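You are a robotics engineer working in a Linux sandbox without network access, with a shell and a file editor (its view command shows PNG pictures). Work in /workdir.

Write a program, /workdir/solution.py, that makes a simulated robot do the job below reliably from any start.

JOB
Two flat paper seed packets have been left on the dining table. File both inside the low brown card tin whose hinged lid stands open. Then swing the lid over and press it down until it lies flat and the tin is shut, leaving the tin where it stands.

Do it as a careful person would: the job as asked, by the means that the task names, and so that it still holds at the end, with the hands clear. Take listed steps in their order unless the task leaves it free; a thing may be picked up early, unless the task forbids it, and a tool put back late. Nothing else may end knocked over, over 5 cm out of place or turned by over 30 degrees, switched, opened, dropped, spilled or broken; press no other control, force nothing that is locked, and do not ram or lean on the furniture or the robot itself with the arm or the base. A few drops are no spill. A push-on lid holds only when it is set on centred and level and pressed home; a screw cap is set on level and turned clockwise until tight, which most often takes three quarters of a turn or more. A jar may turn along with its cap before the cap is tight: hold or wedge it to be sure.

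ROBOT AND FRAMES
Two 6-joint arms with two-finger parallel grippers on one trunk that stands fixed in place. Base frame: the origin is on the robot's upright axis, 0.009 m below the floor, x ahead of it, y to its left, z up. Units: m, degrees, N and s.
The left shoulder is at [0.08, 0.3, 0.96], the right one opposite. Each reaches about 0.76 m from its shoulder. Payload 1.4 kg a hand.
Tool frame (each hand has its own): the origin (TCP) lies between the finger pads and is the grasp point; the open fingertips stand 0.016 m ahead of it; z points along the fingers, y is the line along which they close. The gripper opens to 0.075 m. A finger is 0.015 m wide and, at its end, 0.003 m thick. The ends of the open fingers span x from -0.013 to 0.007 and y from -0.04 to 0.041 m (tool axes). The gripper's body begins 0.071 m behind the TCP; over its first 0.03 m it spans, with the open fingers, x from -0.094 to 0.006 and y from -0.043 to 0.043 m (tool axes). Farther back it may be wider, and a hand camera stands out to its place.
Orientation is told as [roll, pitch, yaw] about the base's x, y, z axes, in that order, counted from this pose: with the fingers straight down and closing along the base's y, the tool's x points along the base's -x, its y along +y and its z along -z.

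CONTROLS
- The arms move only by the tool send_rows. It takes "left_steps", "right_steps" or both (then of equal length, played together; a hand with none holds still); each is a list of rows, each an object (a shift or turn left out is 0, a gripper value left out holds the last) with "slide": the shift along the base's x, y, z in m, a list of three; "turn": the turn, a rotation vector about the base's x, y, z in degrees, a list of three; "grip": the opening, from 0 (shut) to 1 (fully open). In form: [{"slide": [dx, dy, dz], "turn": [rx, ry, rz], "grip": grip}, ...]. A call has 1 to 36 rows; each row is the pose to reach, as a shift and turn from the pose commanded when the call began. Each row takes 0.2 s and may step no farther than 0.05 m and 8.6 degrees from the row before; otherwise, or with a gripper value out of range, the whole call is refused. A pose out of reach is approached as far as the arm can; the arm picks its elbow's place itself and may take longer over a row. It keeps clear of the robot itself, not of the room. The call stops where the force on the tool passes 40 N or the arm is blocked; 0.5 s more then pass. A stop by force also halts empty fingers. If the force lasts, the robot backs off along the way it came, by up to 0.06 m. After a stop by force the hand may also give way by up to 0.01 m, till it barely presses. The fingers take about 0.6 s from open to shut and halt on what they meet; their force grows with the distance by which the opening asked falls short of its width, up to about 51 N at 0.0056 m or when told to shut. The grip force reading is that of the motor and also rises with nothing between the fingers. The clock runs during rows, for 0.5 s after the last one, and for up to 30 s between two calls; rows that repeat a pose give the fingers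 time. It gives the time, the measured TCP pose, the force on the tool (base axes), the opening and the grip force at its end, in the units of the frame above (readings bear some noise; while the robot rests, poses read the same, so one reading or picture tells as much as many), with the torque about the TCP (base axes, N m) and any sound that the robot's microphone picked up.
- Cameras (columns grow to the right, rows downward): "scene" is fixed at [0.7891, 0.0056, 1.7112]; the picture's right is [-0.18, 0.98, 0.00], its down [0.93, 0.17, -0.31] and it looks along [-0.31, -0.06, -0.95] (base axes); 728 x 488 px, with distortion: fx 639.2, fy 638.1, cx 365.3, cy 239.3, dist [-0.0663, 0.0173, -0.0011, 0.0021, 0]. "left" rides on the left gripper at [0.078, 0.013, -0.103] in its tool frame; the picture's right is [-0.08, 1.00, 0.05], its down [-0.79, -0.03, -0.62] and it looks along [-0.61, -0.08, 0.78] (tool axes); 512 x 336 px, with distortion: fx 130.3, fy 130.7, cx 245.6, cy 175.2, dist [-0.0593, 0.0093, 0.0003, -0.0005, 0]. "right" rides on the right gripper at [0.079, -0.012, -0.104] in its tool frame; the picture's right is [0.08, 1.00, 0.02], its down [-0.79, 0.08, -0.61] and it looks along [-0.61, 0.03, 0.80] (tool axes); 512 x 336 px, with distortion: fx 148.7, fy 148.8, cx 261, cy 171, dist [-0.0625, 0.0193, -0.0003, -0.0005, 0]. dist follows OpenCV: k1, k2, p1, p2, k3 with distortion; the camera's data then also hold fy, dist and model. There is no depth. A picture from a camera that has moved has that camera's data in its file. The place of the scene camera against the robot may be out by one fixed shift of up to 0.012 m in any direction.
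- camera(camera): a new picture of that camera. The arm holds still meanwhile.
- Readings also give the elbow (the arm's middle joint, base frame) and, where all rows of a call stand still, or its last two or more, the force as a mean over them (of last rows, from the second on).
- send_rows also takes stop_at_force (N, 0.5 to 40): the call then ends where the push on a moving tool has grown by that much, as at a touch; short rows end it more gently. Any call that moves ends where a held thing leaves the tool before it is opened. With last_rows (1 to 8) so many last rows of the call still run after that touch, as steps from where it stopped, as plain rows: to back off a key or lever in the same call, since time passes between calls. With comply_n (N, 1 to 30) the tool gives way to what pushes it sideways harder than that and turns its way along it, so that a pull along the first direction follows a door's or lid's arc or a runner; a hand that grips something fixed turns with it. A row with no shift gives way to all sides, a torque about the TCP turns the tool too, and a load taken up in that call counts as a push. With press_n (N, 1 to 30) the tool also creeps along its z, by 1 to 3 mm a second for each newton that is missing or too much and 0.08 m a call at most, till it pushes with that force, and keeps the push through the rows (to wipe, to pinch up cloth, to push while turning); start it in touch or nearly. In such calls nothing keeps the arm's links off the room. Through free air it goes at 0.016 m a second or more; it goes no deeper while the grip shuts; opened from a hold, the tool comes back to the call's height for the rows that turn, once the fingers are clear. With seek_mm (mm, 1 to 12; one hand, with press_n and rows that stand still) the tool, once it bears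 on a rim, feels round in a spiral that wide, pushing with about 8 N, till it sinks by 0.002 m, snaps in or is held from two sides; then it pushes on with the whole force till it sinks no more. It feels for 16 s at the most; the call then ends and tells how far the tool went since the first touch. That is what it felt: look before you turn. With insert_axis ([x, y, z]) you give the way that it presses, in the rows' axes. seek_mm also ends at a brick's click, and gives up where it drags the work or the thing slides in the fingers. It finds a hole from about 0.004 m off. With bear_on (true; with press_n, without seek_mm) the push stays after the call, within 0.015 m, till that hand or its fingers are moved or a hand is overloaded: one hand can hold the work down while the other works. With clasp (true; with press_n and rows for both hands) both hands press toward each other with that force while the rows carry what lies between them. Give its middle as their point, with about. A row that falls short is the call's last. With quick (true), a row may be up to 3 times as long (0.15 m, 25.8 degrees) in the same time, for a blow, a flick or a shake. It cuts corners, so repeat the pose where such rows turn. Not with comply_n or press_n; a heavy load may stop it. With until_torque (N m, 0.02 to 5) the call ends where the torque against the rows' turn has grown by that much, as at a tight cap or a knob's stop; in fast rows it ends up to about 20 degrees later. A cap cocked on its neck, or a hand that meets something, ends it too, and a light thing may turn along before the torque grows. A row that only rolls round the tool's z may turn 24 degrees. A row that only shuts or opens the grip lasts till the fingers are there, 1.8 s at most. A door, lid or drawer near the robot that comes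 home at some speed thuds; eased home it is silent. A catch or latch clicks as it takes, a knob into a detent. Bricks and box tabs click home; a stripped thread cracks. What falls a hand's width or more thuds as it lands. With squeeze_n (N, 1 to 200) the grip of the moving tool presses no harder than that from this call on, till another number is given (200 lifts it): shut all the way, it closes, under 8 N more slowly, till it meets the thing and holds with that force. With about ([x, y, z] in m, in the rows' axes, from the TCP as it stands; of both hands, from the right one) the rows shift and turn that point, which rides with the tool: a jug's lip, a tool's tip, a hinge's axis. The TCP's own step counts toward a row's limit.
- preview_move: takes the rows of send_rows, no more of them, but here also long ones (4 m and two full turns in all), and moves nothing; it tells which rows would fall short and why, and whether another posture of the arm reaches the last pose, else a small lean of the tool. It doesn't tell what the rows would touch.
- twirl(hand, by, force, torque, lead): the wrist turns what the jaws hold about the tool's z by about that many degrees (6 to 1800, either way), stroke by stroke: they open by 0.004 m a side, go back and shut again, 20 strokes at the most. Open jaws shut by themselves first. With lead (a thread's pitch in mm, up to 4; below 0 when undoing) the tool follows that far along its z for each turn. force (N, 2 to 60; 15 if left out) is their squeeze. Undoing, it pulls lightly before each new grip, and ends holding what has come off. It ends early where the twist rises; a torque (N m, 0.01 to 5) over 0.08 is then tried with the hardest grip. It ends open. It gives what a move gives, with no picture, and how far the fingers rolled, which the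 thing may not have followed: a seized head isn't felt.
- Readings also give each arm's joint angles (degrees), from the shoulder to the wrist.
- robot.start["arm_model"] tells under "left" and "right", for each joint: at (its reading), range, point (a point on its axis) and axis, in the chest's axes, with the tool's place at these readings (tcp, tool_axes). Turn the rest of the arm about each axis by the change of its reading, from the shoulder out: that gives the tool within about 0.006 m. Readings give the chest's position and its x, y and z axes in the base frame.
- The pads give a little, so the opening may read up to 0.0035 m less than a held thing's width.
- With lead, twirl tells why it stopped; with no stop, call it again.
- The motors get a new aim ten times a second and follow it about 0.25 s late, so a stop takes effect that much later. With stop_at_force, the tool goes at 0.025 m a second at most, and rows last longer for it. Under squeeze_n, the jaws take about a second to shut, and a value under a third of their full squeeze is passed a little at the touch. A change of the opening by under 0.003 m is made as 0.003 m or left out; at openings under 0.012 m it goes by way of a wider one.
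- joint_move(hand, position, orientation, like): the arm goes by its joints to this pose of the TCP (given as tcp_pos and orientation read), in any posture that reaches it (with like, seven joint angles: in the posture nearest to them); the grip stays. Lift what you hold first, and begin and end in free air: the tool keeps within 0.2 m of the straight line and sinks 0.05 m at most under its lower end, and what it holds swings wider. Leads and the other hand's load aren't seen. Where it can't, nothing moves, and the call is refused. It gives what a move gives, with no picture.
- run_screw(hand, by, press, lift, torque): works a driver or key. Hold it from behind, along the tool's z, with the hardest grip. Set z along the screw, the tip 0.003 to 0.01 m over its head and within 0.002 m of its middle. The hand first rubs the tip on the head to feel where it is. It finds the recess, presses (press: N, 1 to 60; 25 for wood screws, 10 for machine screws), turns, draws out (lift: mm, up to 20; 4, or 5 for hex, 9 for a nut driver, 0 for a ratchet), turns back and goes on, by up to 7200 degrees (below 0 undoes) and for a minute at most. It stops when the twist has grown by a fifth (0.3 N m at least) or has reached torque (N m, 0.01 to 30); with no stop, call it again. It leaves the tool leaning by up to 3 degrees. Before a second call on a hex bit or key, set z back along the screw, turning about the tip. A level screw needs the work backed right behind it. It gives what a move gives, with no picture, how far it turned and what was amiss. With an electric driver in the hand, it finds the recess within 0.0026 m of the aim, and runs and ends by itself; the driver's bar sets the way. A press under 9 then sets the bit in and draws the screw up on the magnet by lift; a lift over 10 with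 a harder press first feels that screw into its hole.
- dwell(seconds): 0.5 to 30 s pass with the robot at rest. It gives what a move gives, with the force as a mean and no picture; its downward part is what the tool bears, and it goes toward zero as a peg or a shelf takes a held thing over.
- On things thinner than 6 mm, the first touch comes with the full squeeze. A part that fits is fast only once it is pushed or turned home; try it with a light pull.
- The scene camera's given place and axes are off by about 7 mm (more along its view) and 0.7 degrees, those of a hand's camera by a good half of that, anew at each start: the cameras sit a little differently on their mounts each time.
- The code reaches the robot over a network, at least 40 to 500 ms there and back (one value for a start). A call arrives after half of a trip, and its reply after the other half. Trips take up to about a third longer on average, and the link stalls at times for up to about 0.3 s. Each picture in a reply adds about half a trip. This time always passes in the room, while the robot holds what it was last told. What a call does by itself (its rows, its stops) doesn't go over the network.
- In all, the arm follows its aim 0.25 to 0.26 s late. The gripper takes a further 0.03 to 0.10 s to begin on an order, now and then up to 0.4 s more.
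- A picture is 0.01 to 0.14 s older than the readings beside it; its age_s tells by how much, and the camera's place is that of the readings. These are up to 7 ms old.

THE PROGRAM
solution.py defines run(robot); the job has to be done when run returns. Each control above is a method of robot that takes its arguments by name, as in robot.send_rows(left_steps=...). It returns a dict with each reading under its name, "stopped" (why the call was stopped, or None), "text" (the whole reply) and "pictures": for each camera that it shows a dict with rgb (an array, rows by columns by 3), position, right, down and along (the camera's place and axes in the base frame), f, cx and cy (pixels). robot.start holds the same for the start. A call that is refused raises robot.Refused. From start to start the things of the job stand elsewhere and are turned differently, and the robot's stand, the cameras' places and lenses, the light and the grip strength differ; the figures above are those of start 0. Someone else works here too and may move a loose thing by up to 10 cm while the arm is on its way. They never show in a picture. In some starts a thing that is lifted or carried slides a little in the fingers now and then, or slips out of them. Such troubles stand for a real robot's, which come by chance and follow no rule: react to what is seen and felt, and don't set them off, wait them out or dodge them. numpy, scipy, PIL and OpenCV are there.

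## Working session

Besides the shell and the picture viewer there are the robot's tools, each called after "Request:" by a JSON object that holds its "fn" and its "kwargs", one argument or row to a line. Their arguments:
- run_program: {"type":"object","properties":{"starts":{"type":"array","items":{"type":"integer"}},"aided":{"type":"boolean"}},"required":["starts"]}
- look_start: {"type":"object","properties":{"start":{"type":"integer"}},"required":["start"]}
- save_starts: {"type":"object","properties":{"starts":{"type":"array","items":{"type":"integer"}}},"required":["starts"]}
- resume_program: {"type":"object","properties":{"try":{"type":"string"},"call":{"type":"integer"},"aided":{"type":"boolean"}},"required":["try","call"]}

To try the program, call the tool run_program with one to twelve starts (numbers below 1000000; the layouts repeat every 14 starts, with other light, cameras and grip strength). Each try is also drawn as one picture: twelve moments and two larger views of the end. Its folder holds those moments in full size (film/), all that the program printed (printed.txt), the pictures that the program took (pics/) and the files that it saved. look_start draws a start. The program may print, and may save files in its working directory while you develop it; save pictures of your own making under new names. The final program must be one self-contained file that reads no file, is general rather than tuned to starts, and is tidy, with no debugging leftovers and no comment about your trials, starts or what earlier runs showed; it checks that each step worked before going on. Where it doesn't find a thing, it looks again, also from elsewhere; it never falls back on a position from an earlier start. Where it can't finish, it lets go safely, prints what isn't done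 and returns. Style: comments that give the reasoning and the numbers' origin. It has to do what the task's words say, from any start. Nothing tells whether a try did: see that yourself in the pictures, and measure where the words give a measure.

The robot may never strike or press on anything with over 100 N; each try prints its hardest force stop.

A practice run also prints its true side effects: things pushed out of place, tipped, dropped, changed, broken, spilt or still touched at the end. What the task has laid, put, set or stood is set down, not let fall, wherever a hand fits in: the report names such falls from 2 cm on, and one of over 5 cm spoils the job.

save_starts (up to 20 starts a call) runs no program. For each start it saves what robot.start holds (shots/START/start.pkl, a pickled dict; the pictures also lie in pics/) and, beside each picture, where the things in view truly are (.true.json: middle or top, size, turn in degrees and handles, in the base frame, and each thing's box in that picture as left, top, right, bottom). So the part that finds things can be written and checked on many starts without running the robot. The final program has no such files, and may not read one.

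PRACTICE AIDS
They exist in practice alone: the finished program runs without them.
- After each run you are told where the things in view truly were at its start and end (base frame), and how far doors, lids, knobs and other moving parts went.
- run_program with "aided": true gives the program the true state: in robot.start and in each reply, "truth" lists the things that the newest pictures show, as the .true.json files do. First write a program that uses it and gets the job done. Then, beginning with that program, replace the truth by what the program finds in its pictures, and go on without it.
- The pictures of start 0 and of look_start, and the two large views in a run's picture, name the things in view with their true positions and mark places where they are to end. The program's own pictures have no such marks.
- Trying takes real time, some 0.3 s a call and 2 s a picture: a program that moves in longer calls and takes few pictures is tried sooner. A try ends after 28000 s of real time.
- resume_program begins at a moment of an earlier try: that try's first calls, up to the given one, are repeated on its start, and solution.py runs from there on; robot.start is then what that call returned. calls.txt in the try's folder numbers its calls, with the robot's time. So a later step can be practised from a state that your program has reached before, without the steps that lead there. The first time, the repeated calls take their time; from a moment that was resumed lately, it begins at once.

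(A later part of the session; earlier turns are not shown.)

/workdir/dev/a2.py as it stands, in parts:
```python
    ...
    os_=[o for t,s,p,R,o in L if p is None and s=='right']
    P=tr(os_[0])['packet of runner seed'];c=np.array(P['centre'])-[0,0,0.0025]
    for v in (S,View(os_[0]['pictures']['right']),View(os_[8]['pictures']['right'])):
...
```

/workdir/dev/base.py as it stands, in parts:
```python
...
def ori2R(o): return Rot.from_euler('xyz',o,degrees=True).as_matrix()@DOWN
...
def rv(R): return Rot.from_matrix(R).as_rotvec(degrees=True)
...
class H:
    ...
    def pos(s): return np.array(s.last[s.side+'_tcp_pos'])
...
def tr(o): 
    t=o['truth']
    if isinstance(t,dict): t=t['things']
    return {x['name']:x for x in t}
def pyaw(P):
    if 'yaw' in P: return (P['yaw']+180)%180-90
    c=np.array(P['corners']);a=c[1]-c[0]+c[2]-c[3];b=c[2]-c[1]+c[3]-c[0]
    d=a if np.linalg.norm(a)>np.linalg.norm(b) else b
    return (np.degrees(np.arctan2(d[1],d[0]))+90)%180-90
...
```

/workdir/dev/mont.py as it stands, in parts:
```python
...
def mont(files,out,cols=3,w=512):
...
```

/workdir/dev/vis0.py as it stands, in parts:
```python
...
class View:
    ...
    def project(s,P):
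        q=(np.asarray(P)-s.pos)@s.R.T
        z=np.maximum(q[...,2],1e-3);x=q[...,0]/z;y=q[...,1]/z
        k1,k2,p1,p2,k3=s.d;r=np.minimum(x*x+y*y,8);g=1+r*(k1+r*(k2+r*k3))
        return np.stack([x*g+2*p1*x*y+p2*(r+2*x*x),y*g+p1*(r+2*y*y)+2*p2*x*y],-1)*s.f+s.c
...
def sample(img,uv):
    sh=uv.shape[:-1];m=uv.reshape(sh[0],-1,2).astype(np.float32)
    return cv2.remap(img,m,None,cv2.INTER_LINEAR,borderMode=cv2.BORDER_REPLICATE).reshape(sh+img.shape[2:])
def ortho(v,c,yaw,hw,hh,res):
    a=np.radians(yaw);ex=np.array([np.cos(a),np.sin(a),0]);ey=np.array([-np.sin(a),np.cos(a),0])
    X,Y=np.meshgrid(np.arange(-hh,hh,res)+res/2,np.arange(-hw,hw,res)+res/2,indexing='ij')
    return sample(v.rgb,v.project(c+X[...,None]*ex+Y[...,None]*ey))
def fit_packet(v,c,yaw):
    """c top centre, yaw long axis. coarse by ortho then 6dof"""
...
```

View /workdir/pics/z.png

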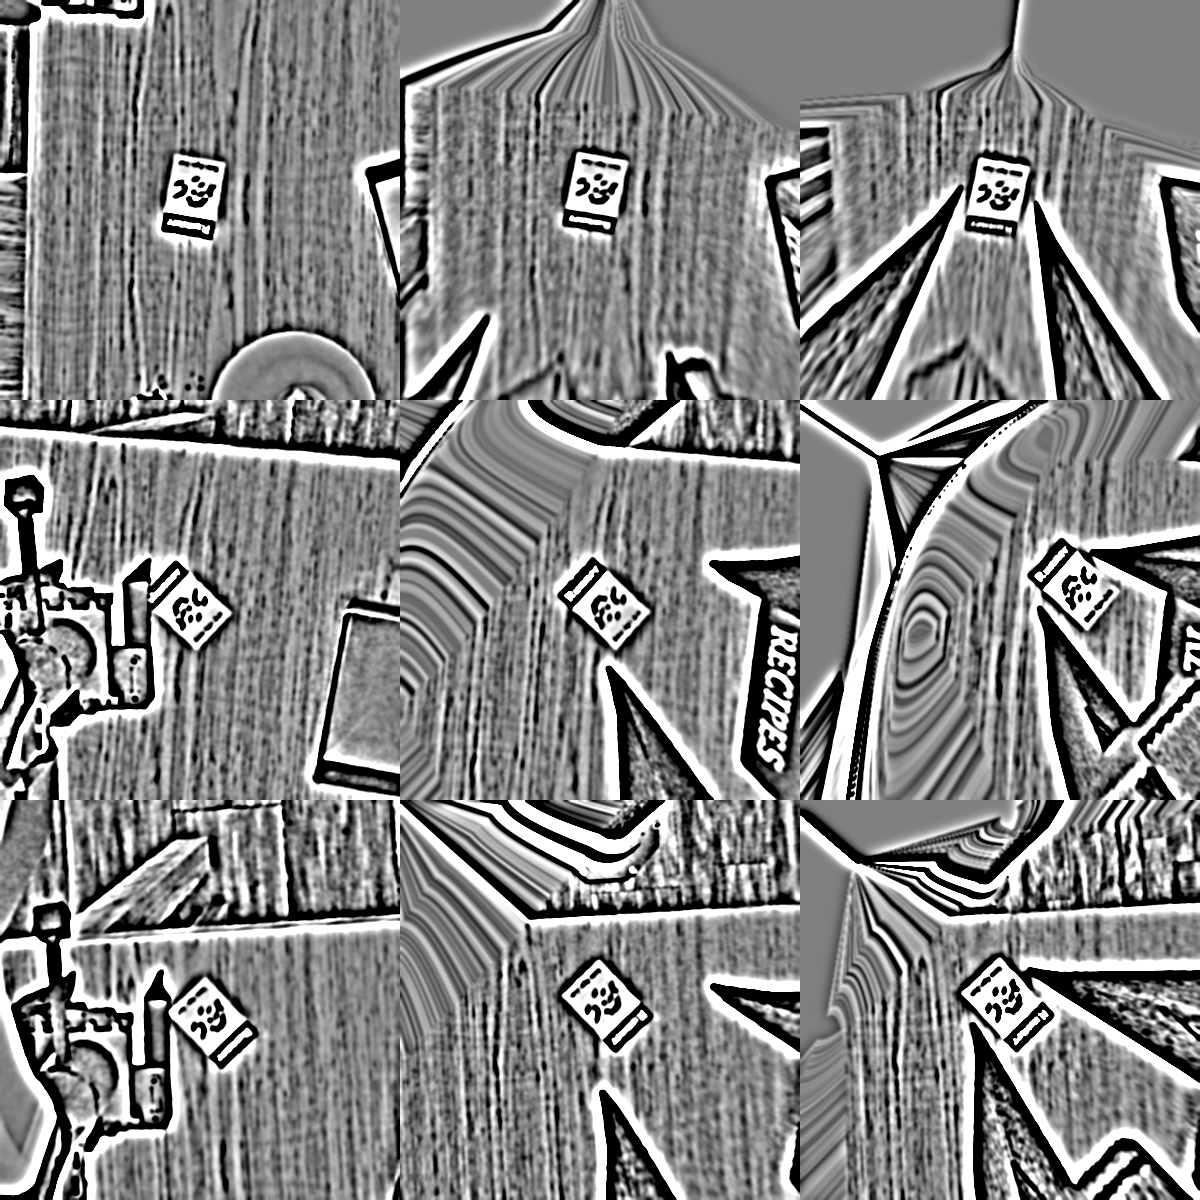

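```bash
cd /workdir; cat >> dev/vis0.py <<'E'

import copy
RES=0.00125
def blur(a,s): return cv2.GaussianBlur(a.astype(np.float32),(0,0),s)
def plane(v,lo,shape,z):
    X,Y=np.meshgrid(lo[0]+RES*np.arange(shape[0]),lo[1]+RES*np.arange(shape[1]),indexing='ij')
    P=np.dstack([X,Y,np.full(shape,z)]);uv=v.project(P);q=(P-v.pos)@v.R.T
    h,w=v.rgb.shape[:2]
    ok=(uv[...,0]>1)&(uv[...,0]<w-2)&(uv[...,1]>1)&(uv[...,1]<h-2)&(q[...,2]>0.38*np.linalg.norm(q,axis=2))
    return sample(v.rgb,uv),ok,P
def grain(img,ok,core):
    lg=np.log(img+8);f=blur(np.dstack([lg[...,0]-lg[...,2],lg[...,0]-lg[...,1],lg.mean(2)]),1)
    s=f[ok&core&(f[...,2]>np.log(70))];m=np.median(s,0);d=f-m
    wood=ok&(np.abs(d[...,0])<0.22)&(np.abs(d[...,1])<0.11)&(np.abs(d[...,2])<0.45)
    g=lg.mean(2);b=blur(g,1)-blur(g,3)
    wood&=np.abs(b)<0.09
    wood=cv2.erode(wood.astype(np.uint8),np.ones((7,7),np.uint8)).astype(np.float32)
    b=blur(g*wood,1.0)/(blur(wood,1.0)+1e-6)-blur(g*wood,4)/(blur(wood,4)+1e-6)
    b*=wood
    b/=np.sqrt(blur(b*b,10)/(blur(wood,10)+1e-6)+0.004**2)
    return np.clip(b,-2.5,2.5).astype(np.float32),wood
class Map:
    def __init__(s,v,z):
        s.z=z;s.lo=np.array([0.1,-0.7]);s.shape=(800,1120)
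        img,ok,P=plane(v,s.lo,s.shape,z)
        s.g,s.wood=grain(img,ok,(np.abs(P[...,0]-0.58)<0.12)&(np.abs(P[...,1])<0.25))
def register(v,M,centre,ranges=(32,6,3,3),dbg=False):
    v=copy.copy(v);n=320
    i0=np.round((np.array(centre[:2])-M.lo)/RES).astype(int)-n//2;lo=M.lo+i0*RES
    p0,R0=v.pos.copy(),v.R.copy();x=np.zeros(6)
    def at(x):
        u=copy.copy(v);u.pos=p0+x[:3];u.R=R0@Rot.from_rotvec(x[3:]).as_matrix().T;return u
    G=np.pad(M.g,300);W=np.pad(M.wood,300)
    for r in ranges:
        v=at(x);img,ok,P=plane(v,lo,(n,n),M.z)
        d=P-v.pos;ok&=np.linalg.norm(d,axis=2)<2.2*(v.pos[2]-M.z)
        g,wood=grain(img,ok,ok)
        A=[];B=[];S=[];Hs=[];k=20 if r>10 else 14
        for i in range(k,n-k,14):
            for j in range(k,n-k,14):
                a,b=i+i0[0]+300,j+i0[1]+300
                if wood[i-k:i+k+1,j-k:j+k+1].mean()<0.6 or W[a-k:a+k+1,b-k:b+k+1].mean()<0.4: continue
                c=cv2.matchTemplate(G[a-k-r:a+k+r+1,b-k-r:b+k+r+1],g[i-k:i+k+1,j-k:j+k+1],cv2.TM_CCORR_NORMED)
                _,m,_,(q,p)=cv2.minMaxLoc(c)
                if m<0.4 or min(p,q)<1 or max(p,q)>=2*r: continue
                e=c[p-1:p+2,q-1:q+2];xy=(e[2,2]+e[0,0]-e[0,2]-e[2,0])/4
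                H=-np.array([[e[2,1]+e[0,1]-2*m,xy],[xy,e[1,2]+e[1,0]-2*m]])
                if np.linalg.det(H)<=0: continue
                sub=np.linalg.solve(H,[(e[2,1]-e[0,1])/2,(e[1,2]-e[1,0])/2])
                A.append(P[i,j]);B.append(P[i,j,:2]+(np.array([p,q])-r+sub)*RES);S.append(m);Hs.append(np.linalg.cholesky(H/np.trace(H)).T)
        A,B,S,Hs=map(np.array,(A,B,S,Hs))
        if len(A)<8: return None,0,0
        rays=(A-v.pos)@v.R.T
        if r>10:
            _,inl=cv2.findHomography(A[:,:2]*1000,B*1000,cv2.RANSAC,3.0);inl=inl.ravel()>0
        else: inl=np.ones(len(A),bool)
        def resid(x):
            u=at(x);d=rays@u.R;e=u.pos[:2]+d[:,:2]*((M.z-u.pos[2])/d[:,2:])-B
            return np.einsum('nij,nj->ni',Hs,e)/0.0005
        for it in range(8):
            e=resid(x);J=np.stack([(resid(x+q*1e-5)-e).ravel()/1e-5 for q in np.eye(6)],1)
            w=np.repeat(inl*S**2/(1+(e**2).sum(1)*(it>1)),2);pri=1/np.array([.02]*3+[.07]*3)**2
            x=x-np.linalg.solve(J.T@(w[:,None]*J)+np.diag(pri),J.T@(w*e.ravel())+pri*x)
        good=(np.linalg.norm(resid(x),axis=1)<1.5)
        if dbg: print(r,len(A),good.sum(),np.median(S),x[:3]*1000,np.degrees(x[3:]))
    return at(x),good.sum(),len(A)
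E
cat > dev/a3.py <<'E'
import sys,pickle,time;sys.path.insert(0,'dev')
from base import *;from vis0 import *
np.set_printoptions(precision=1,suppress=True)
for f in sys.argv[2:]:
    print(f);k=0;st=int(f.split('start')[1]);M=None
    for tag,s,p,R,o in pickle.load(open(f+'/log.pkl','rb')):
        if M is None: M=Map(View(pickle.load(open(f'shots/{st}/start.pkl','rb'))['pictures']['scene']),tr(o)['recipes tin']['foot_top_z'][0])
        if p is not None: last=o;lt=tag;continue
        if s=='scene': continue
        v=View(o['pictures'][s]);Rt=ori2R(last[s+'_orientation']);pt=np.array(last[s+'_tcp_pos']);t=time.time()
        u,g,n=register(v,M,(pt+v.pos)/2,dbg=k==0)
        D=u.R.T@v.R;Rt2=D@Rt;pt2=u.pos+D@(pt-v.pos)
        tips=[((pt2+Rt2@[0,y,0.016])[2]-M.z)*1000 for y in (-0.0375,0.0375)]
        print(lt,g,n,'dcam',(u.pos-v.pos)*1000,'dtcp',(pt2-pt)*1000,'drot',rv(D),'roll %.2f'%np.degrees(np.arcsin(Rt2[2,1])),'tips',np.array(tips),'%.2f'%(time.time()-t))
        k+=1
        if k>=int(sys.argv[1]):break
E
python3 dev/a3.py 14 runs/003_start{0,5,13}
```

```text
runs/003_start0
32 118 110 0.6822661757469177 [-5.  -8.  -0.9] [ 1.2 -2.7  1.5]
6 126 124 0.8173985183238983 [-5.6 -8.4 -1.3] [ 1.3 -2.8  1.5]
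3 128 128 0.820218026638031 [-5.6 -8.4 -1.3] [ 1.3 -2.8  1.5]
3 129 129 0.8188249468803406 [-5.6 -8.4 -1.3] [ 1.3 -2.8  1.5]
above 129 129 dcam [-5.6 -8.4 -1.3] dtcp [-2.4 -3.9  4.3] drot [ 1.3 -2.8  1.5] roll 1.89 tips [111.9 114.4] 0.18
low 99 101 dcam [-4.9 -7.6 -1.2] dtcp [-1.9 -3.1  4.4] drot [ 1.2 -2.8  1.6] roll 1.94 tips [56.6 59.1] 0.15
low 57 57 dcam [-5.2 -8.1 -0.9] dtcp [-2.2 -3.7  4.5] drot [ 1.2 -2.7  1.6] roll 1.92 tips [36.7 39.2] 0.12
low 47 47 dcam [-5.3 -7.4 -1.2] dtcp [-2.2 -3.   4.4] drot [ 1.2 -2.8  1.6] roll 1.93 tips [26.4 28.9] 0.11
low 46 46 dcam [-5.3 -7.4 -1.2] dtcp [-2.2 -3.   4.4] drot [ 1.2 -2.9  1.6] roll 1.93 tips [26.5 29. ] 0.11
z0.015 30 30 dcam [-5.4 -7.4 -0.9] dtcp [-2.3 -2.8  4.6] drot [ 1.2 -2.8  1.6] roll 1.91 tips [11.9 14.4] 0.10
z0.01 25 25 dcam [-5.5 -7.1 -1.1] dtcp [-2.3 -2.7  4.8] drot [ 1.1 -3.   1.6] roll 2.01 tips [ 7.8 10.4] 0.09
z0.005 24 24 dcam [-5.4 -6.8 -0.8] dtcp [-2.3 -2.5  4.8] drot [ 1.1 -2.8  1.6] roll 1.92 tips [3.4 5.9] 0.09
z0.0 23 23 dcam [-5.4 -7.  -0.7] dtcp [-2.3 -2.7  5. ] drot [ 1.1 -2.8  1.5] roll 1.97 tips [3.1 5.7] 0.09
z-0.005 22 22 dcam [-5.6 -6.7 -0.6] dtcp [-2.4 -2.3  5.2] drot [ 1.2 -3.   1.6] roll 1.95 tips [3.3 5.8] 0.09
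z-0.01 23 23 dcam [-5.8 -6.1 -0.5] dtcp [-2.7 -1.8  5.2] drot [ 1.1 -2.9  1.6] roll 1.84 tips [3.  5.4] 0.09
ease 21 21 dcam [-6.  -6.5 -1.1] dtcp [-2.7 -2.3  4.9] drot [ 1.1 -3.   1.6] roll 1.84 tips [3.7 6.1] 0.09
grip 23 23 dcam [-5.9 -6.7 -1.1] dtcp [-2.8 -2.1  4.6] drot [ 1.2 -2.9  1.7] roll 2.04 tips [3.4 6.1] 0.09
lift 53 54 dcam [-6.  -6.8 -1.7] dtcp [-2.8 -2.3  3.9] drot [ 1.2 -2.9  1.6] roll 1.56 tips [28. 30.] 0.12
runs/003_start5
32 94 90 0.829654723405838 [ 11.8 -20.4   2. ] [ 1.2  2.6 -0. ]
6 101 101 0.9114564657211304 [ 12.3 -20.9   1.8] [1.3 2.6 0. ]
3 103 103 0.9114699959754944 [ 12.3 -20.9   1.9] [1.3 2.6 0. ]
3 103 103 0.9105376601219177 [ 12.3 -20.8   2. ] [1.2 2.6 0. ]
above 103 103 dcam [ 12.3 -20.8   2. ] dtcp [  7.6 -18.7   1. ] drot [1.2 2.6 0. ] roll 2.66 tips [106.3 109.8] 0.14
low 88 88 dcam [ 12.3 -19.6   2.4] dtcp [  7.4 -17.3   1.4] drot [1.2 2.6 0.3] roll 2.14 tips [49.  51.8] 0.13
low 74 75 dcam [ 13.8 -22.4   3.1] dtcp [  8.6 -21.3   1.2] drot [0.6 2.9 0.1] roll 2.74 tips [27.7 31.3] 0.12
low 72 72 dcam [ 13.6 -22.9   2.8] dtcp [  8.5 -21.6   1.1] drot [0.7 2.9 0.1] roll 2.65 tips [18.  21.5] 0.13
low 71 71 dcam [ 13.7 -22.8   3. ] dtcp [  8.5 -21.7   1.2] drot [0.6 2.9 0.1] roll 2.64 tips [18.2 21.6] 0.12
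z0.015 62 62 dcam [ 13.3 -23.1   2.8] dtcp [  8.4 -21.8   1.3] drot [0.8 2.8 0. ] roll 2.45 tips [5.  8.2] 0.12
z0.01 63 63 dcam [ 13.3 -23.4   3.3] dtcp [  8.4 -22.3   1.6] drot [0.7 2.8 0. ] roll 2.30 tips [3.5 6.5] 0.12
z0.005 61 61 dcam [ 13.3 -23.4   3.8] dtcp [  8.5 -22.2   2.1] drot [0.6 2.8 0. ] roll 2.28 tips [3.6 6.6] 0.12
z0.0 61 61 dcam [ 13.3 -23.    4.1] dtcp [  8.4 -21.8   2.3] drot [0.6 2.8 0.1] roll 2.05 tips [3.4 6. ] 0.12
z-0.005 59 59 dcam [ 12.9 -22.6   4.4] dtcp [  8.  -21.5   2.7] drot [0.6 2.7 0.1] roll 1.70 tips [3.3 5.5] 0.12
z-0.01 61 61 dcam [ 13.1 -21.8   5.2] dtcp [  8.  -20.7   3.3] drot [0.5 2.8 0.2] roll 1.26 tips [3.5 5.1] 0.12
ease 59 59 dcam [ 13.1 -21.1   3.5] dtcp [  7.9 -20.    1.6] drot [0.5 2.8 0.2] roll 1.29 tips [3.3 5. ] 0.11
grip 71 71 dcam [ 13.5 -21.9   3.6] dtcp [  8.2 -21.    1.4] drot [0.4 2.8 0.3] roll 0.43 tips [3.3 3.9] 0.12
lift 87 87 dcam [ 13.4 -22.    2.5] dtcp [  8.3 -20.7   0.9] drot [0.7 2.8 0.1] roll 2.72 tips [24.4 27.9] 0.14
runs/003_start13
32 54 54 0.8221783936023712 [19.6  6.9 -1.7] [ 0.6  0.5 -0.1]
6 60 58 0.8515757620334625 [19.6  6.6 -1.6] [ 0.6  0.6 -0. ]
3 60 58 0.8502211570739746 [19.7  6.6 -1.6] [ 0.6  0.6 -0. ]
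3 60 58 0.8506200909614563 [19.7  6.6 -1.6] [ 0.6  0.6 -0. ]
above 58 60 dcam [19.7  6.6 -1.6] dtcp [18.8  7.6 -1.6] drot [ 0.6  0.6 -0. ] roll 0.57 tips [104.2 105. ] 0.12
low 48 48 dcam [20.1  8.6  0.5] dtcp [18.9  8.9 -0.1] drot [0.1 0.6 0.1] roll -0.08 tips [49.6 49.5] 0.11
low 43 43 dcam [20.7  8.4  0.3] dtcp [19.4  8.9 -0.2] drot [0.2 0.7 0.1] roll 0.07 tips [29.3 29.4] 0.11
low 42 42 dcam [20.8  8.8  0.1] dtcp [19.6  9.3 -0.4] drot [0.2 0.6 0.1] roll 0.01 tips [19.5 19.5] 0.11
low 42 42 dcam [21.   8.8  0.3] dtcp [19.7  9.3 -0.3] drot [0.2 0.7 0.1] roll -0.00 tips [19.6 19.6] 0.11
z0.015 29 29 dcam [20.8  7.8 -0.5] dtcp [19.7  8.7 -0.7] drot [0.5 0.6 0. ] roll 0.19 tips [3.9 4.1] 0.10
z0.01 22 22 dcam [20.2  8.3 -0.3] dtcp [19.3  8.9 -0.5] drot [0.3 0.5 0. ] roll -0.02 tips [-0.1 -0.2] 0.09
z0.005 23 23 dcam [20.3  8.2  0.1] dtcp [19.3  8.9 -0.2] drot [0.3 0.6 0.1] roll 0.01 tips [-0.2 -0.2] 0.09
z0.0 22 22 dcam [20.7  8.3  0.6] dtcp [19.5  8.9  0.1] drot [0.3 0.7 0.1] roll 0.04 tips [-0.1 -0.1] 0.09
z-0.005 22 22 dcam [20.3  8.5  0.9] dtcp [19.3  9.   0.5] drot [0.3 0.6 0.1] roll -0.02 tips [-0.1 -0.2] 0.09
z-0.01 23 23 dcam [20.1  8.9  0.7] dtcp [19.3  9.6  0.6] drot [0.4 0.4 0.1] roll -0.14 tips [-0.3 -0.4] 0.10
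ease 22 22 dcam [20.4  8.8 -0.2] dtcp [19.6  9.3 -0.4] drot [ 0.3  0.5 -0. ] roll -0.17 tips [-0.1 -0.3] 0.10
grip 18 18 dcam [20.4  7.6 -1.4] dtcp [19.7  8.6 -1.1] drot [ 0.7  0.5 -0.2] roll 0.10 tips [-0.7 -0.6] 0.09
lift 23 23 dcam [20.9  9.3 -0.4] dtcp [19.5 10.  -0.8] drot [0.2 0.6 0.3] roll 0.90 tips [26.9 28. ] 0.10
```

```bash
cd /workdir; cat > dev/kin0.py <<'E'
import numpy as np
from scipy.spatial.transform import Rotation as Rot
class Kin:
    def __init__(s,start,side):
        m=start['arm_model'][side];I=[0,1,3,4,5,6];s.I=I
        ch=np.array(start['chest position'])
        s.at=np.array(m['at'])[I];s.rng=np.array(m['range'])[I];s.pt=np.array(m['point'])[I]+ch
        s.ax=np.array(m['axis'])[I];s.ax/=np.linalg.norm(s.ax,axis=1,keepdims=True)
        s.tcp=np.array(m['tcp'])+ch;u,_,vt=np.linalg.svd(np.array(m['tool_axes']).T);s.R=u@vt
    def fk(s,q,jac=False):
        R=np.eye(3);t=np.zeros(3);A=[];P=[]
        for Rj,a,p in zip(Rot.from_rotvec(s.ax*np.radians(q-s.at)[:,None]).as_matrix(),s.ax,s.pt):
            A.append(R@a);P.append(R@p+t);t=t+R@(p-Rj@p);R=R@Rj
        p=R@s.tcp+t
        if jac: return p,R@s.R,np.vstack([np.cross(A,p-np.array(P)).T,np.array(A).T])
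        return p,R@s.R
    def ik(s,p,R,q):
        q=np.array(q,float)
        for i in range(30):
            a,B,J=s.fk(q,True);e=np.r_[p-a,Rot.from_matrix(R@B.T).as_rotvec()]
            if np.abs(e).max()<1e-5: break
            d=np.degrees(np.linalg.solve(J.T@J+1e-6*np.eye(6),J.T@e));q+=d/max(1,np.abs(d).max()/20)
        return q
E
cat > dev/a4.py <<'E'
import sys,pickle,time;sys.path.insert(0,'dev')
from base import *;from kin0 import *
np.set_printoptions(precision=2,suppress=True,linewidth=200)
for f in sys.argv[2:]:
    print(f);k=0;st=int(f.split('start')[1]);S=pickle.load(open(f'shots/{st}/start.pkl','rb'));K=Kin(S,'right');ql=K.at
    for tag,s,p,R,o in pickle.load(open(f+'/log.pkl','rb')):
        if p is None: continue
        q=np.array(o['right_joint angles'])[K.I];a,B=K.fk(q)
        q2=K.ik(np.array(o['right_tcp_pos']),ori2R(o['right_orientation']),q)
        print('%-10s'%tag,'fkerr',np.abs(a-o['right_tcp_pos']).max().round(4),'moved',q2-ql,'lag',K.ik(p,R,q)-q2);ql=q2
        k+=1
        if k>=int(sys.argv[1]):break
E
python3 dev/a4.py 16 runs/004_start{0,5,13}
```

```text
runs/004_start0
above      fkerr 0.0006 moved [  6.4   17.7  -27.52 -14.29   6.51  15.66] lag [-0.06  0.18  0.46 -0.89  0.23  0.1 ]
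low        fkerr 0.0008 moved [ 0.01  7.46  1.92 -9.78  0.05  0.05] lag [-0.25  0.65  0.54 -1.05  0.11 -0.12]
low        fkerr 0.001 moved [-0.    1.79  1.42 -3.33 -0.07 -0.02] lag [-0.25  0.56  0.7  -1.01  0.18 -0.1 ]
low        fkerr 0.001 moved [0. 0. 0. 0. 0. 0.] lag [-0.25  0.56  0.7  -1.01  0.18 -0.1 ]
touch      fkerr 0.0005 moved [-0.13  2.44  1.22 -3.85  0.04 -0.05] lag [-0.12  1.13  1.06 -1.73  0.14 -0.05]
pre        fkerr 0.0004 moved [-0.1  -0.1   0.4  -0.25  0.93 -0.18] lag [-0.01  1.23  0.66 -1.48 -0.8   0.13]
#grip0.05  fkerr 0.0004 moved [-0.06 -0.    0.05 -0.    0.17 -0.05] lag [ 0.05  1.24  0.61 -1.48 -0.97  0.18]
#lift      fkerr 0.0006 moved [-0.03 -2.42 -2.35  6.38 -0.6   0.07] lag [ 0.08 -1.05 -0.2   0.   -0.37  0.11]
           fkerr 0.0006 moved [-5.39 -0.67  0.67 -1.31 -2.36 -4.78] lag [-0.26 -1.17  0.67  0.02 -0.37 -0.37]
#shake     fkerr 0.0004 moved [ 5.52  0.17 -0.5   0.8   1.62  4.62] lag [-0.05 -0.55 -0.37  0.51  0.37  0.27]
down       fkerr 0.0001 moved [ 0.04  2.75  2.03 -6.12  0.05  0.05] lag [-0.09  0.87  0.56 -0.5   0.32  0.21]
open       fkerr 0.0006 moved [-0.07  0.02 -0.04 -0.25 -0.23 -0.01] lag [-0.02  0.85  0.6  -0.26  0.54  0.22]
lift       fkerr 0.0003 moved [ 0.12 -4.6  -4.37 10.87  0.07  0.16] lag [-0.14 -0.47 -0.63  0.4   0.47  0.06]
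low        fkerr 0.0003 moved [-0.56 -0.08  3.92 -2.03  6.25 14.27] lag [-0.41  0.04  0.26 -0.28  0.22  0.2 ]
low        fkerr 0.0007 moved [-0.25  0.78  1.22 -2.9   0.09  0.11] lag [-0.14  1.02  0.53 -0.57  0.25  0.42]
low        fkerr 0.0007 moved [0. 0. 0. 0. 0. 0.] lag [-0.14  1.02  0.53 -0.57  0.25  0.42]
runs/004_start5
above      fkerr 0.0005 moved [  8.68   4.95  -4.53  -4.07  -3.22 -36.04] lag [ 0.24  0.64 -0.31 -0.26 -0.11 -0.36]
low        fkerr 0.0002 moved [ -0.26   8.87   1.83 -11.45  -0.    -0.51] lag [ 0.18  0.86 -0.17  0.15 -0.13 -0.17]
low        fkerr 0.0005 moved [ 0.05  2.42  0.9  -3.18 -0.02 -0.06] lag [ 0.12  0.65  0.16 -0.1  -0.1  -0.11]
low        fkerr 0.0005 moved [ 0.   -0.01 -0.01  0.02  0.    0.  ] lag [ 0.12  0.66  0.16 -0.12 -0.1  -0.11]
touch      fkerr 0.0005 moved [ 0.16  2.16  0.52 -2.75  0.09  0.16] lag [-0.03  2.21  0.81 -2.25 -0.2  -0.27]
pre        fkerr 0.0005 moved [ 0.04  0.27 -0.14 -0.94  1.26 -0.03] lag [-0.08  1.94  0.95 -1.3  -1.45 -0.25]
#grip0.05  fkerr 0.0003 moved [-0.06 -0.07  0.07 -0.4   0.19 -0.04] lag [-0.02  2.01  0.88 -0.9  -1.65 -0.2 ]
#lift      fkerr 0.0002 moved [-0.03 -3.03 -1.03  7.1  -1.22 -0.17] lag [ 0.02 -0.89 -0.48  0.31 -0.43 -0.03]
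           fkerr 0.0003 moved [-6.57 -0.96  0.82 -0.12 -0.58 -6.34] lag [-0.21 -0.76  0.19  0.17 -0.3  -0.48]
#shake     fkerr 0.0005 moved [ 6.6   0.04 -0.37 -0.02  0.08  6.1 ] lag [-0.01  0.04 -0.92  0.46  0.07  0.21]
down       fkerr 0.0003 moved [ 0.09  3.59  0.93 -5.74 -0.04  0.16] lag [-0.1   1.72  0.4  -1.32  0.11  0.05]
open       fkerr 0.0002 moved [ 0.69 -0.13 -0.04  1.78 -0.83  0.6 ] lag [-0.8   1.85  0.43 -3.1   0.94 -0.55]
lift       fkerr 0.0003 moved [-0.7  -5.44 -2.94  8.03  0.47 -0.17] lag [-0.1  -0.42 -0.92  0.87  0.47 -0.37]
low        fkerr 0.0004 moved [-0.03  0.15  4.52 -5.43  0.34  0.31] lag [-0.33 -0.1   0.07  0.26  0.18  0.06]
low        fkerr 0.0003 moved [-0.08  1.38  1.41 -3.37 -0.05  0.05] lag [-0.25  0.81 -0.13  0.14  0.24  0.01]
low        fkerr 0.0004 moved [-0.    0.18 -0.05 -0.05  0.06 -0.01] lag [-0.24  0.63 -0.08  0.19  0.18  0.01]
runs/004_start13
above      fkerr 0.0004 moved [ 11.15   8.1  -12.69   0.07  -2.89 -31.75] lag [ 0.3   0.72 -0.65  0.35 -0.1  -0.12]
low        fkerr 0.0005 moved [ -0.09   7.93   2.36 -10.77   0.02  -0.26] lag [-0.    0.97 -0.24  0.19 -0.15 -0.25]
low        fkerr 0.0003 moved [ 0.04  1.84  1.87 -3.48  0.02 -0.07] lag [-0.04  1.05 -0.58  0.23 -0.16 -0.17]
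low        fkerr 0.0003 moved [-0.07 -0.07  0.12 -0.13 -0.06 -0.07] lag [ 0.03  1.12 -0.7   0.36 -0.1  -0.1 ]
touch      fkerr 0.0003 moved [ 0.    2.43  0.48 -3.09  0.11 -0.09] lag [ 0.03  1.99  0.4  -1.43 -0.21 -0.02]
pre        fkerr 0.0004 moved [ 0.04  0.09 -0.12  0.06  0.15  0.14] lag [-0.01  1.9   0.53 -1.49 -0.36 -0.15]
#grip0.05  fkerr 0.0005 moved [ 0.02  0.07 -0.13  0.06  0.    0.02] lag [-0.03  1.83  0.65 -1.54 -0.36 -0.17]
#lift      fkerr 0.0004 moved [-0.01 -2.79 -1.8   6.33 -0.32 -0.09] lag [-0.01 -0.58 -0.66  0.44 -0.05 -0.08]
           fkerr 0.0006 moved [-6.39 -1.56  1.79 -0.31 -0.02 -6.16] lag [-0.12 -0.43  0.04  0.   -0.48 -0.4 ]
#shake     fkerr 0.0001 moved [ 6.36  0.03 -2.48  0.89 -0.01  5.72] lag [ 0.01  0.94  0.03 -0.13 -0.01  0.37]
down       fkerr 0.0002 moved [ 0.12  4.01  2.63 -6.79  0.05  0.22] lag [-0.11  1.56  0.31 -0.88 -0.06  0.14]
open       fkerr 0.0007 moved [-0.05 -0.13 -0.02  0.2  -0.09 -0.05] lag [-0.06  1.69  0.32 -1.08  0.03  0.19]
lift       fkerr 0.0004 moved [-0.04 -4.3  -4.58 10.67 -0.01  0.18] lag [-0.02 -0.69 -0.46  0.29  0.04  0.02]
low        fkerr 0.0003 moved [ 1.34 -1.46  7.97 -6.66  0.03  1.34] lag [ 0.21 -0.72  0.3  -0.35  0.12  0.03]
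low        fkerr 0.0003 moved [ 0.08  0.24  1.52 -3.79  0.06  0.07] lag [ 0.14  1.08  0.25 -0.08  0.06 -0.04]
low        fkerr 0.0003 moved [0. 0. 0. 0. 0. 0.] lag [ 0.14  1.08  0.25 -0.08  0.06 -0.04]
```

Request:
{"fn": "save_starts", "kwargs": {
  "starts": [20,21,22,23,24,25,26,27,28,29,30,31,32,33,34,35,36,37,38,39]
}}

```text
shots/20: start.pkl, pics/000_scene.true.json, pics/000_right.true.json, pics/000_left.true.json
shots/21: start.pkl, pics/000_scene.true.json, pics/000_right.true.json, pics/000_left.true.json
shots/22: start.pkl, pics/000_scene.true.json, pics/000_right.true.json, pics/000_left.true.json
shots/23: start.pkl, pics/000_scene.true.json, pics/000_right.true.json, pics/000_left.true.json
shots/24: start.pkl, pics/000_scene.true.json, pics/000_right.true.json, pics/000_left.true.json
shots/25: start.pkl, pics/000_scene.true.json, pics/000_right.true.json, pics/000_left.true.json
shots/26: start.pkl, pics/000_scene.true.json, pics/000_right.true.json, pics/000_left.true.json
shots/27: start.pkl, pics/000_scene.true.json, pics/000_right.true.json, pics/000_left.true.json
shots/28: start.pkl, pics/000_scene.true.json, pics/000_right.true.json, pics/000_left.true.json
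shots/29: start.pkl, pics/000_scene.true.json, pics/000_right.true.json, pics/000_left.true.json
shots/30: start.pkl, pics/000_scene.true.json, pics/000_right.true.json, pics/000_left.true.json
shots/31: start.pkl, pics/000_scene.true.json, pics/000_right.true.json, pics/000_left.true.json
shots/32: start.pkl, pics/000_scene.true.json, pics/000_right.true.json, pics/000_left.true.json
shots/33: start.pkl, pics/000_scene.true.json, pics/000_right.true.json, pics/000_left.true.json
shots/34: start.pkl, pics/000_scene.true.json, pics/000_right.true.json, pics/000_left.true.json
shots/35: start.pkl, pics/000_scene.true.json, pics/000_right.true.json, pics/000_left.true.json
shots/36: start.pkl, pics/000_scene.true.json, pics/000_right.true.json, pics/000_left.true.json
shots/37: start.pkl, pics/000_scene.true.json, pics/000_right.true.json, pics/000_left.true.json
shots/38: start.pkl, pics/000_scene.true.json, pics/000_right.true.json, pics/000_left.true.json
shots/39: start.pkl, pics/000_scene.true.json, pics/000_right.true.json, pics/000_left.true.json
```

Request:
{"fn": "save_starts", "kwargs": {
  "starts": [40,41,42,43,44,45,46,47,48,49,50,51,52,53,54,55,56,57,58,59]
}}

```text
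shots/40: start.pkl, pics/000_scene.true.json, pics/000_right.true.json, pics/000_left.true.json
shots/41: start.pkl, pics/000_scene.true.json, pics/000_right.true.json, pics/000_left.true.json
shots/42: start.pkl, pics/000_scene.true.json, pics/000_right.true.json, pics/000_left.true.json
shots/43: start.pkl, pics/000_scene.true.json, pics/000_right.true.json, pics/000_left.true.json
shots/44: start.pkl, pics/000_scene.true.json, pics/000_right.true.json, pics/000_left.true.json
shots/45: start.pkl, pics/000_scene.true.json, pics/000_right.true.json, pics/000_left.true.json
shots/46: start.pkl, pics/000_scene.true.json, pics/000_right.true.json, pics/000_left.true.json
shots/47: start.pkl, pics/000_scene.true.json, pics/000_right.true.json, pics/000_left.true.json
shots/48: start.pkl, pics/000_scene.true.json, pics/000_right.true.json, pics/000_left.true.json
shots/49: start.pkl, pics/000_scene.true.json, pics/000_right.true.json, pics/000_left.true.json
shots/50: start.pkl, pics/000_scene.true.json, pics/000_right.true.json, pics/000_left.true.json
shots/51: start.pkl, pics/000_scene.true.json, pics/000_right.true.json, pics/000_left.true.json
shots/52: start.pkl, pics/000_scene.true.json, pics/000_right.true.json, pics/000_left.true.json
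shots/53: start.pkl, pics/000_scene.true.json, pics/000_right.true.json, pics/000_left.true.json
shots/54: start.pkl, pics/000_scene.true.json, pics/000_right.true.json, pics/000_left.true.json
shots/55: start.pkl, pics/000_scene.true.json, pics/000_right.true.json, pics/000_left.true.json
shots/56: start.pkl, pics/000_scene.true.json, pics/000_right.true.json, pics/000_left.true.json
shots/57: start.pkl, pics/000_scene.true.json, pics/000_right.true.json, pics/000_left.true.json
shots/58: start.pkl, pics/000_scene.true.json, pics/000_right.true.json, pics/000_left.true.json
shots/59: start.pkl, pics/000_scene.true.json, pics/000_right.true.json, pics/000_left.true.json
```

Request:
{"fn": "save_starts", "kwargs": {
  "starts": [60,61,62,63,64,65,66,67,68,69,70,71,72,73,74,75,76,77,78,79]
}}

```text
shots/60: start.pkl, pics/000_scene.true.json, pics/000_right.true.json, pics/000_left.true.json
shots/61: start.pkl, pics/000_scene.true.json, pics/000_right.true.json, pics/000_left.true.json
shots/62: start.pkl, pics/000_scene.true.json, pics/000_right.true.json, pics/000_left.true.json
shots/63: start.pkl, pics/000_scene.true.json, pics/000_right.true.json, pics/000_left.true.json
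shots/64: start.pkl, pics/000_scene.true.json, pics/000_right.true.json, pics/000_left.true.json
shots/65: start.pkl, pics/000_scene.true.json, pics/000_right.true.json, pics/000_left.true.json
shots/66: start.pkl, pics/000_scene.true.json, pics/000_right.true.json, pics/000_left.true.json
shots/67: start.pkl, pics/000_scene.true.json, pics/000_right.true.json, pics/000_left.true.json
shots/68: start.pkl, pics/000_scene.true.json, pics/000_right.true.json, pics/000_left.true.json
shots/69: start.pkl, pics/000_scene.true.json, pics/000_right.true.json, pics/000_left.true.json
shots/70: start.pkl, pics/000_scene.true.json, pics/000_right.true.json, pics/000_left.true.json
shots/71: start.pkl, pics/000_scene.true.json, pics/000_right.true.json, pics/000_left.true.json
shots/72: start.pkl, pics/000_scene.true.json, pics/000_right.true.json, pics/000_left.true.json
shots/73: start.pkl, pics/000_scene.true.json, pics/000_right.true.json, pics/000_left.true.json
shots/74: start.pkl, pics/000_scene.true.json, pics/000_right.true.json, pics/000_left.true.json
shots/75: start.pkl, pics/000_scene.true.json, pics/000_right.true.json, pics/000_left.true.json
shots/76: start.pkl, pics/000_scene.true.json, pics/000_right.true.json, pics/000_left.true.json
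shots/77: start.pkl, pics/000_scene.true.json, pics/000_right.true.json, pics/000_left.true.json
shots/78: start.pkl, pics/000_scene.true.json, pics/000_right.true.json, pics/000_left.true.json
shots/79: start.pkl, pics/000_scene.true.json, pics/000_right.true.json, pics/000_left.true.json
```

Request:
{"fn": "save_starts", "kwargs": {
  "starts": [80,81,82,83,84,85,86,87,88,89,90,91,92,93,94,95,96,97,98,99]
}}

```text
shots/80: start.pkl, pics/000_scene.true.json, pics/000_right.true.json, pics/000_left.true.json
shots/81: start.pkl, pics/000_scene.true.json, pics/000_right.true.json, pics/000_left.true.json
shots/82: start.pkl, pics/000_scene.true.json, pics/000_right.true.json, pics/000_left.true.json
shots/83: start.pkl, pics/000_scene.true.json, pics/000_right.true.json, pics/000_left.true.json
shots/84: start.pkl, pics/000_scene.true.json, pics/000_right.true.json, pics/000_left.true.json
shots/85: start.pkl, pics/000_scene.true.json, pics/000_right.true.json, pics/000_left.true.json
shots/86: start.pkl, pics/000_scene.true.json, pics/000_right.true.json, pics/000_left.true.json
shots/87: start.pkl, pics/000_scene.true.json, pics/000_right.true.json, pics/000_left.true.json
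shots/88: start.pkl, pics/000_scene.true.json, pics/000_right.true.json, pics/000_left.true.json
shots/89: start.pkl, pics/000_scene.true.json, pics/000_right.true.json, pics/000_left.true.json
shots/90: start.pkl, pics/000_scene.true.json, pics/000_right.true.json, pics/000_left.true.json
shots/91: start.pkl, pics/000_scene.true.json, pics/000_right.true.json, pics/000_left.true.json
shots/92: start.pkl, pics/000_scene.true.json, pics/000_right.true.json, pics/000_left.true.json
shots/93: start.pkl, pics/000_scene.true.json, pics/000_right.true.json, pics/000_left.true.json
shots/94: start.pkl, pics/000_scene.true.json, pics/000_right.true.json, pics/000_left.true.json
shots/95: start.pkl, pics/000_scene.true.json, pics/000_right.true.json, pics/000_left.true.json
shots/96: start.pkl, pics/000_scene.true.json, pics/000_right.true.json, pics/000_left.true.json
shots/97: start.pkl, pics/000_scene.true.json, pics/000_right.true.json, pics/000_left.true.json
shots/98: start.pkl, pics/000_scene.true.json, pics/000_right.true.json, pics/000_left.true.json
shots/99: start.pkl, pics/000_scene.true.json, pics/000_right.true.json, pics/000_left.true.json
```

```bash
cd /workdir; cat > dev/a5.py <<'E'
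import sys,pickle,json;sys.path.insert(0,'dev')
from base import *;from vis0 import *;from mont import mont
ims=[];fs=[]
for st in range(100):
    d=pickle.load(open(f'shots/{st}/start.pkl','rb'));S=View(d['pictures']['scene'])
    T={x['name']:x for x in json.load(open(f'shots/{st}/pics/000_scene.true.json'))['things']}
    for s in ('left','right'):
        p=d['pictures'][s];R=ori2R(d[s+'_orientation']);fs.append(np.r_[p['f'],R.T@(p['position']-d[s+'_tcp_pos']),R.T@p['along'],S.pos,S.f[0]])
    for n in ('packet of broad bean seed','packet of runner seed'):
        if n not in T: print(st,n,'missing');continue
        o=ortho(S,np.array(T[n]['centre']),T[n]['yaw']+90,0.06,0.07,0.001)[...,::-1].astype(np.uint8).copy()
        cv2.putText(o,str(st),(2,12),0,0.45,(255,0,0),1)
        if st>=20 and st<76: ims.append(o)
mont(ims,'pics/z.png',14,110)
np.set_printoptions(precision=3,suppress=True,linewidth=200);print(np.min(fs,0),np.max(fs,0),sep='\n')
E
python3 dev/a5.py
```

```text
[123.6     0.076  -0.013  -0.109  -0.681  -0.13    0.732   0.063  -0.344   1.667 435.5  ]
[259.2     0.089   0.015  -0.102  -0.534   0.132   0.842   0.789   0.493   2.058 652.   ]
```

View /workdir/pics/z.png

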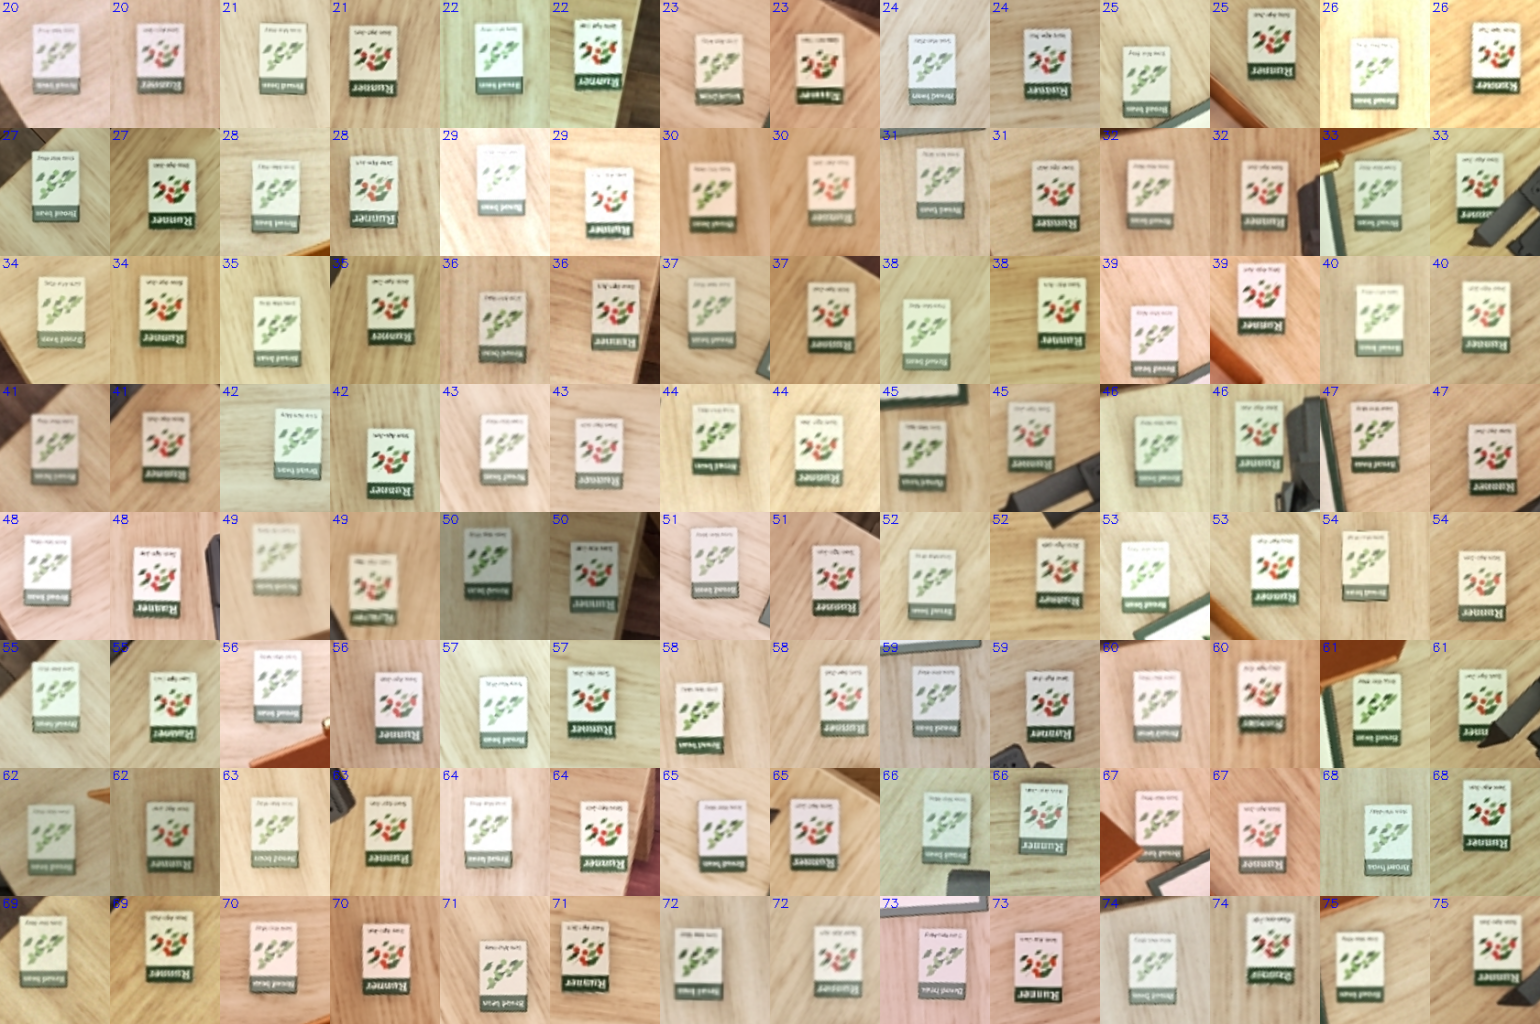

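```bash
cd /workdir; ls . dev runs; ls shots | wc -l
cat > dev/a6.py <<'E'
import sys,pickle,json;sys.path.insert(0,'dev')
from base import *;from vis0 import *;from mont import mont
L=pickle.load(open('runs/003_start5/log.pkl','rb'))
os_=[o for t,s,p,R,o in L if p is None and s=='right']
o=os_[4];P=tr(o)['packet of runner seed'];v=View(o['pictures']['right'])
p,R,res,_=fit_packet(v,np.array(P['centre'])+[0,0,.0025],pyaw(P))
X,Y=np.meshgrid(np.arange(-50,50,0.2)/1000,np.arange(-40,40,0.2)/1000,indexing='ij')
im=sample(v.rgb,v.project(p+X[...,None]*R[:,0]+Y[...,None]*R[:,1]))[...,::-1].clip(0,255).astype(np.uint8).copy()
for k in range(-40,41,10): cv2.putText(im,'%d-'%k,(0,250+k*5+4),0,0.4,(255,0,0),1)
f=v.rgb[120:300,160:400,::-1].astype(np.uint8)
cv2.imwrite('pics/z.png',np.hstack([im,cv2.resize(np.clip(f*1.8,0,255).astype(np.uint8),(667,500),interpolation=cv2.INTER_CUBIC)]))
E
python3 dev/a6.py
```

```text
.:
dev
pics
runs
shots
solution.py
start0
tab.py

dev:
a1.py
a2.py
a3.py
a4.py
a5.py
base.py
kin0.py
mont.py
vis0.py

runs:
002_start0
003_start0
003_start13
003_start5
004_start0
004_start13
004_start5
100
```

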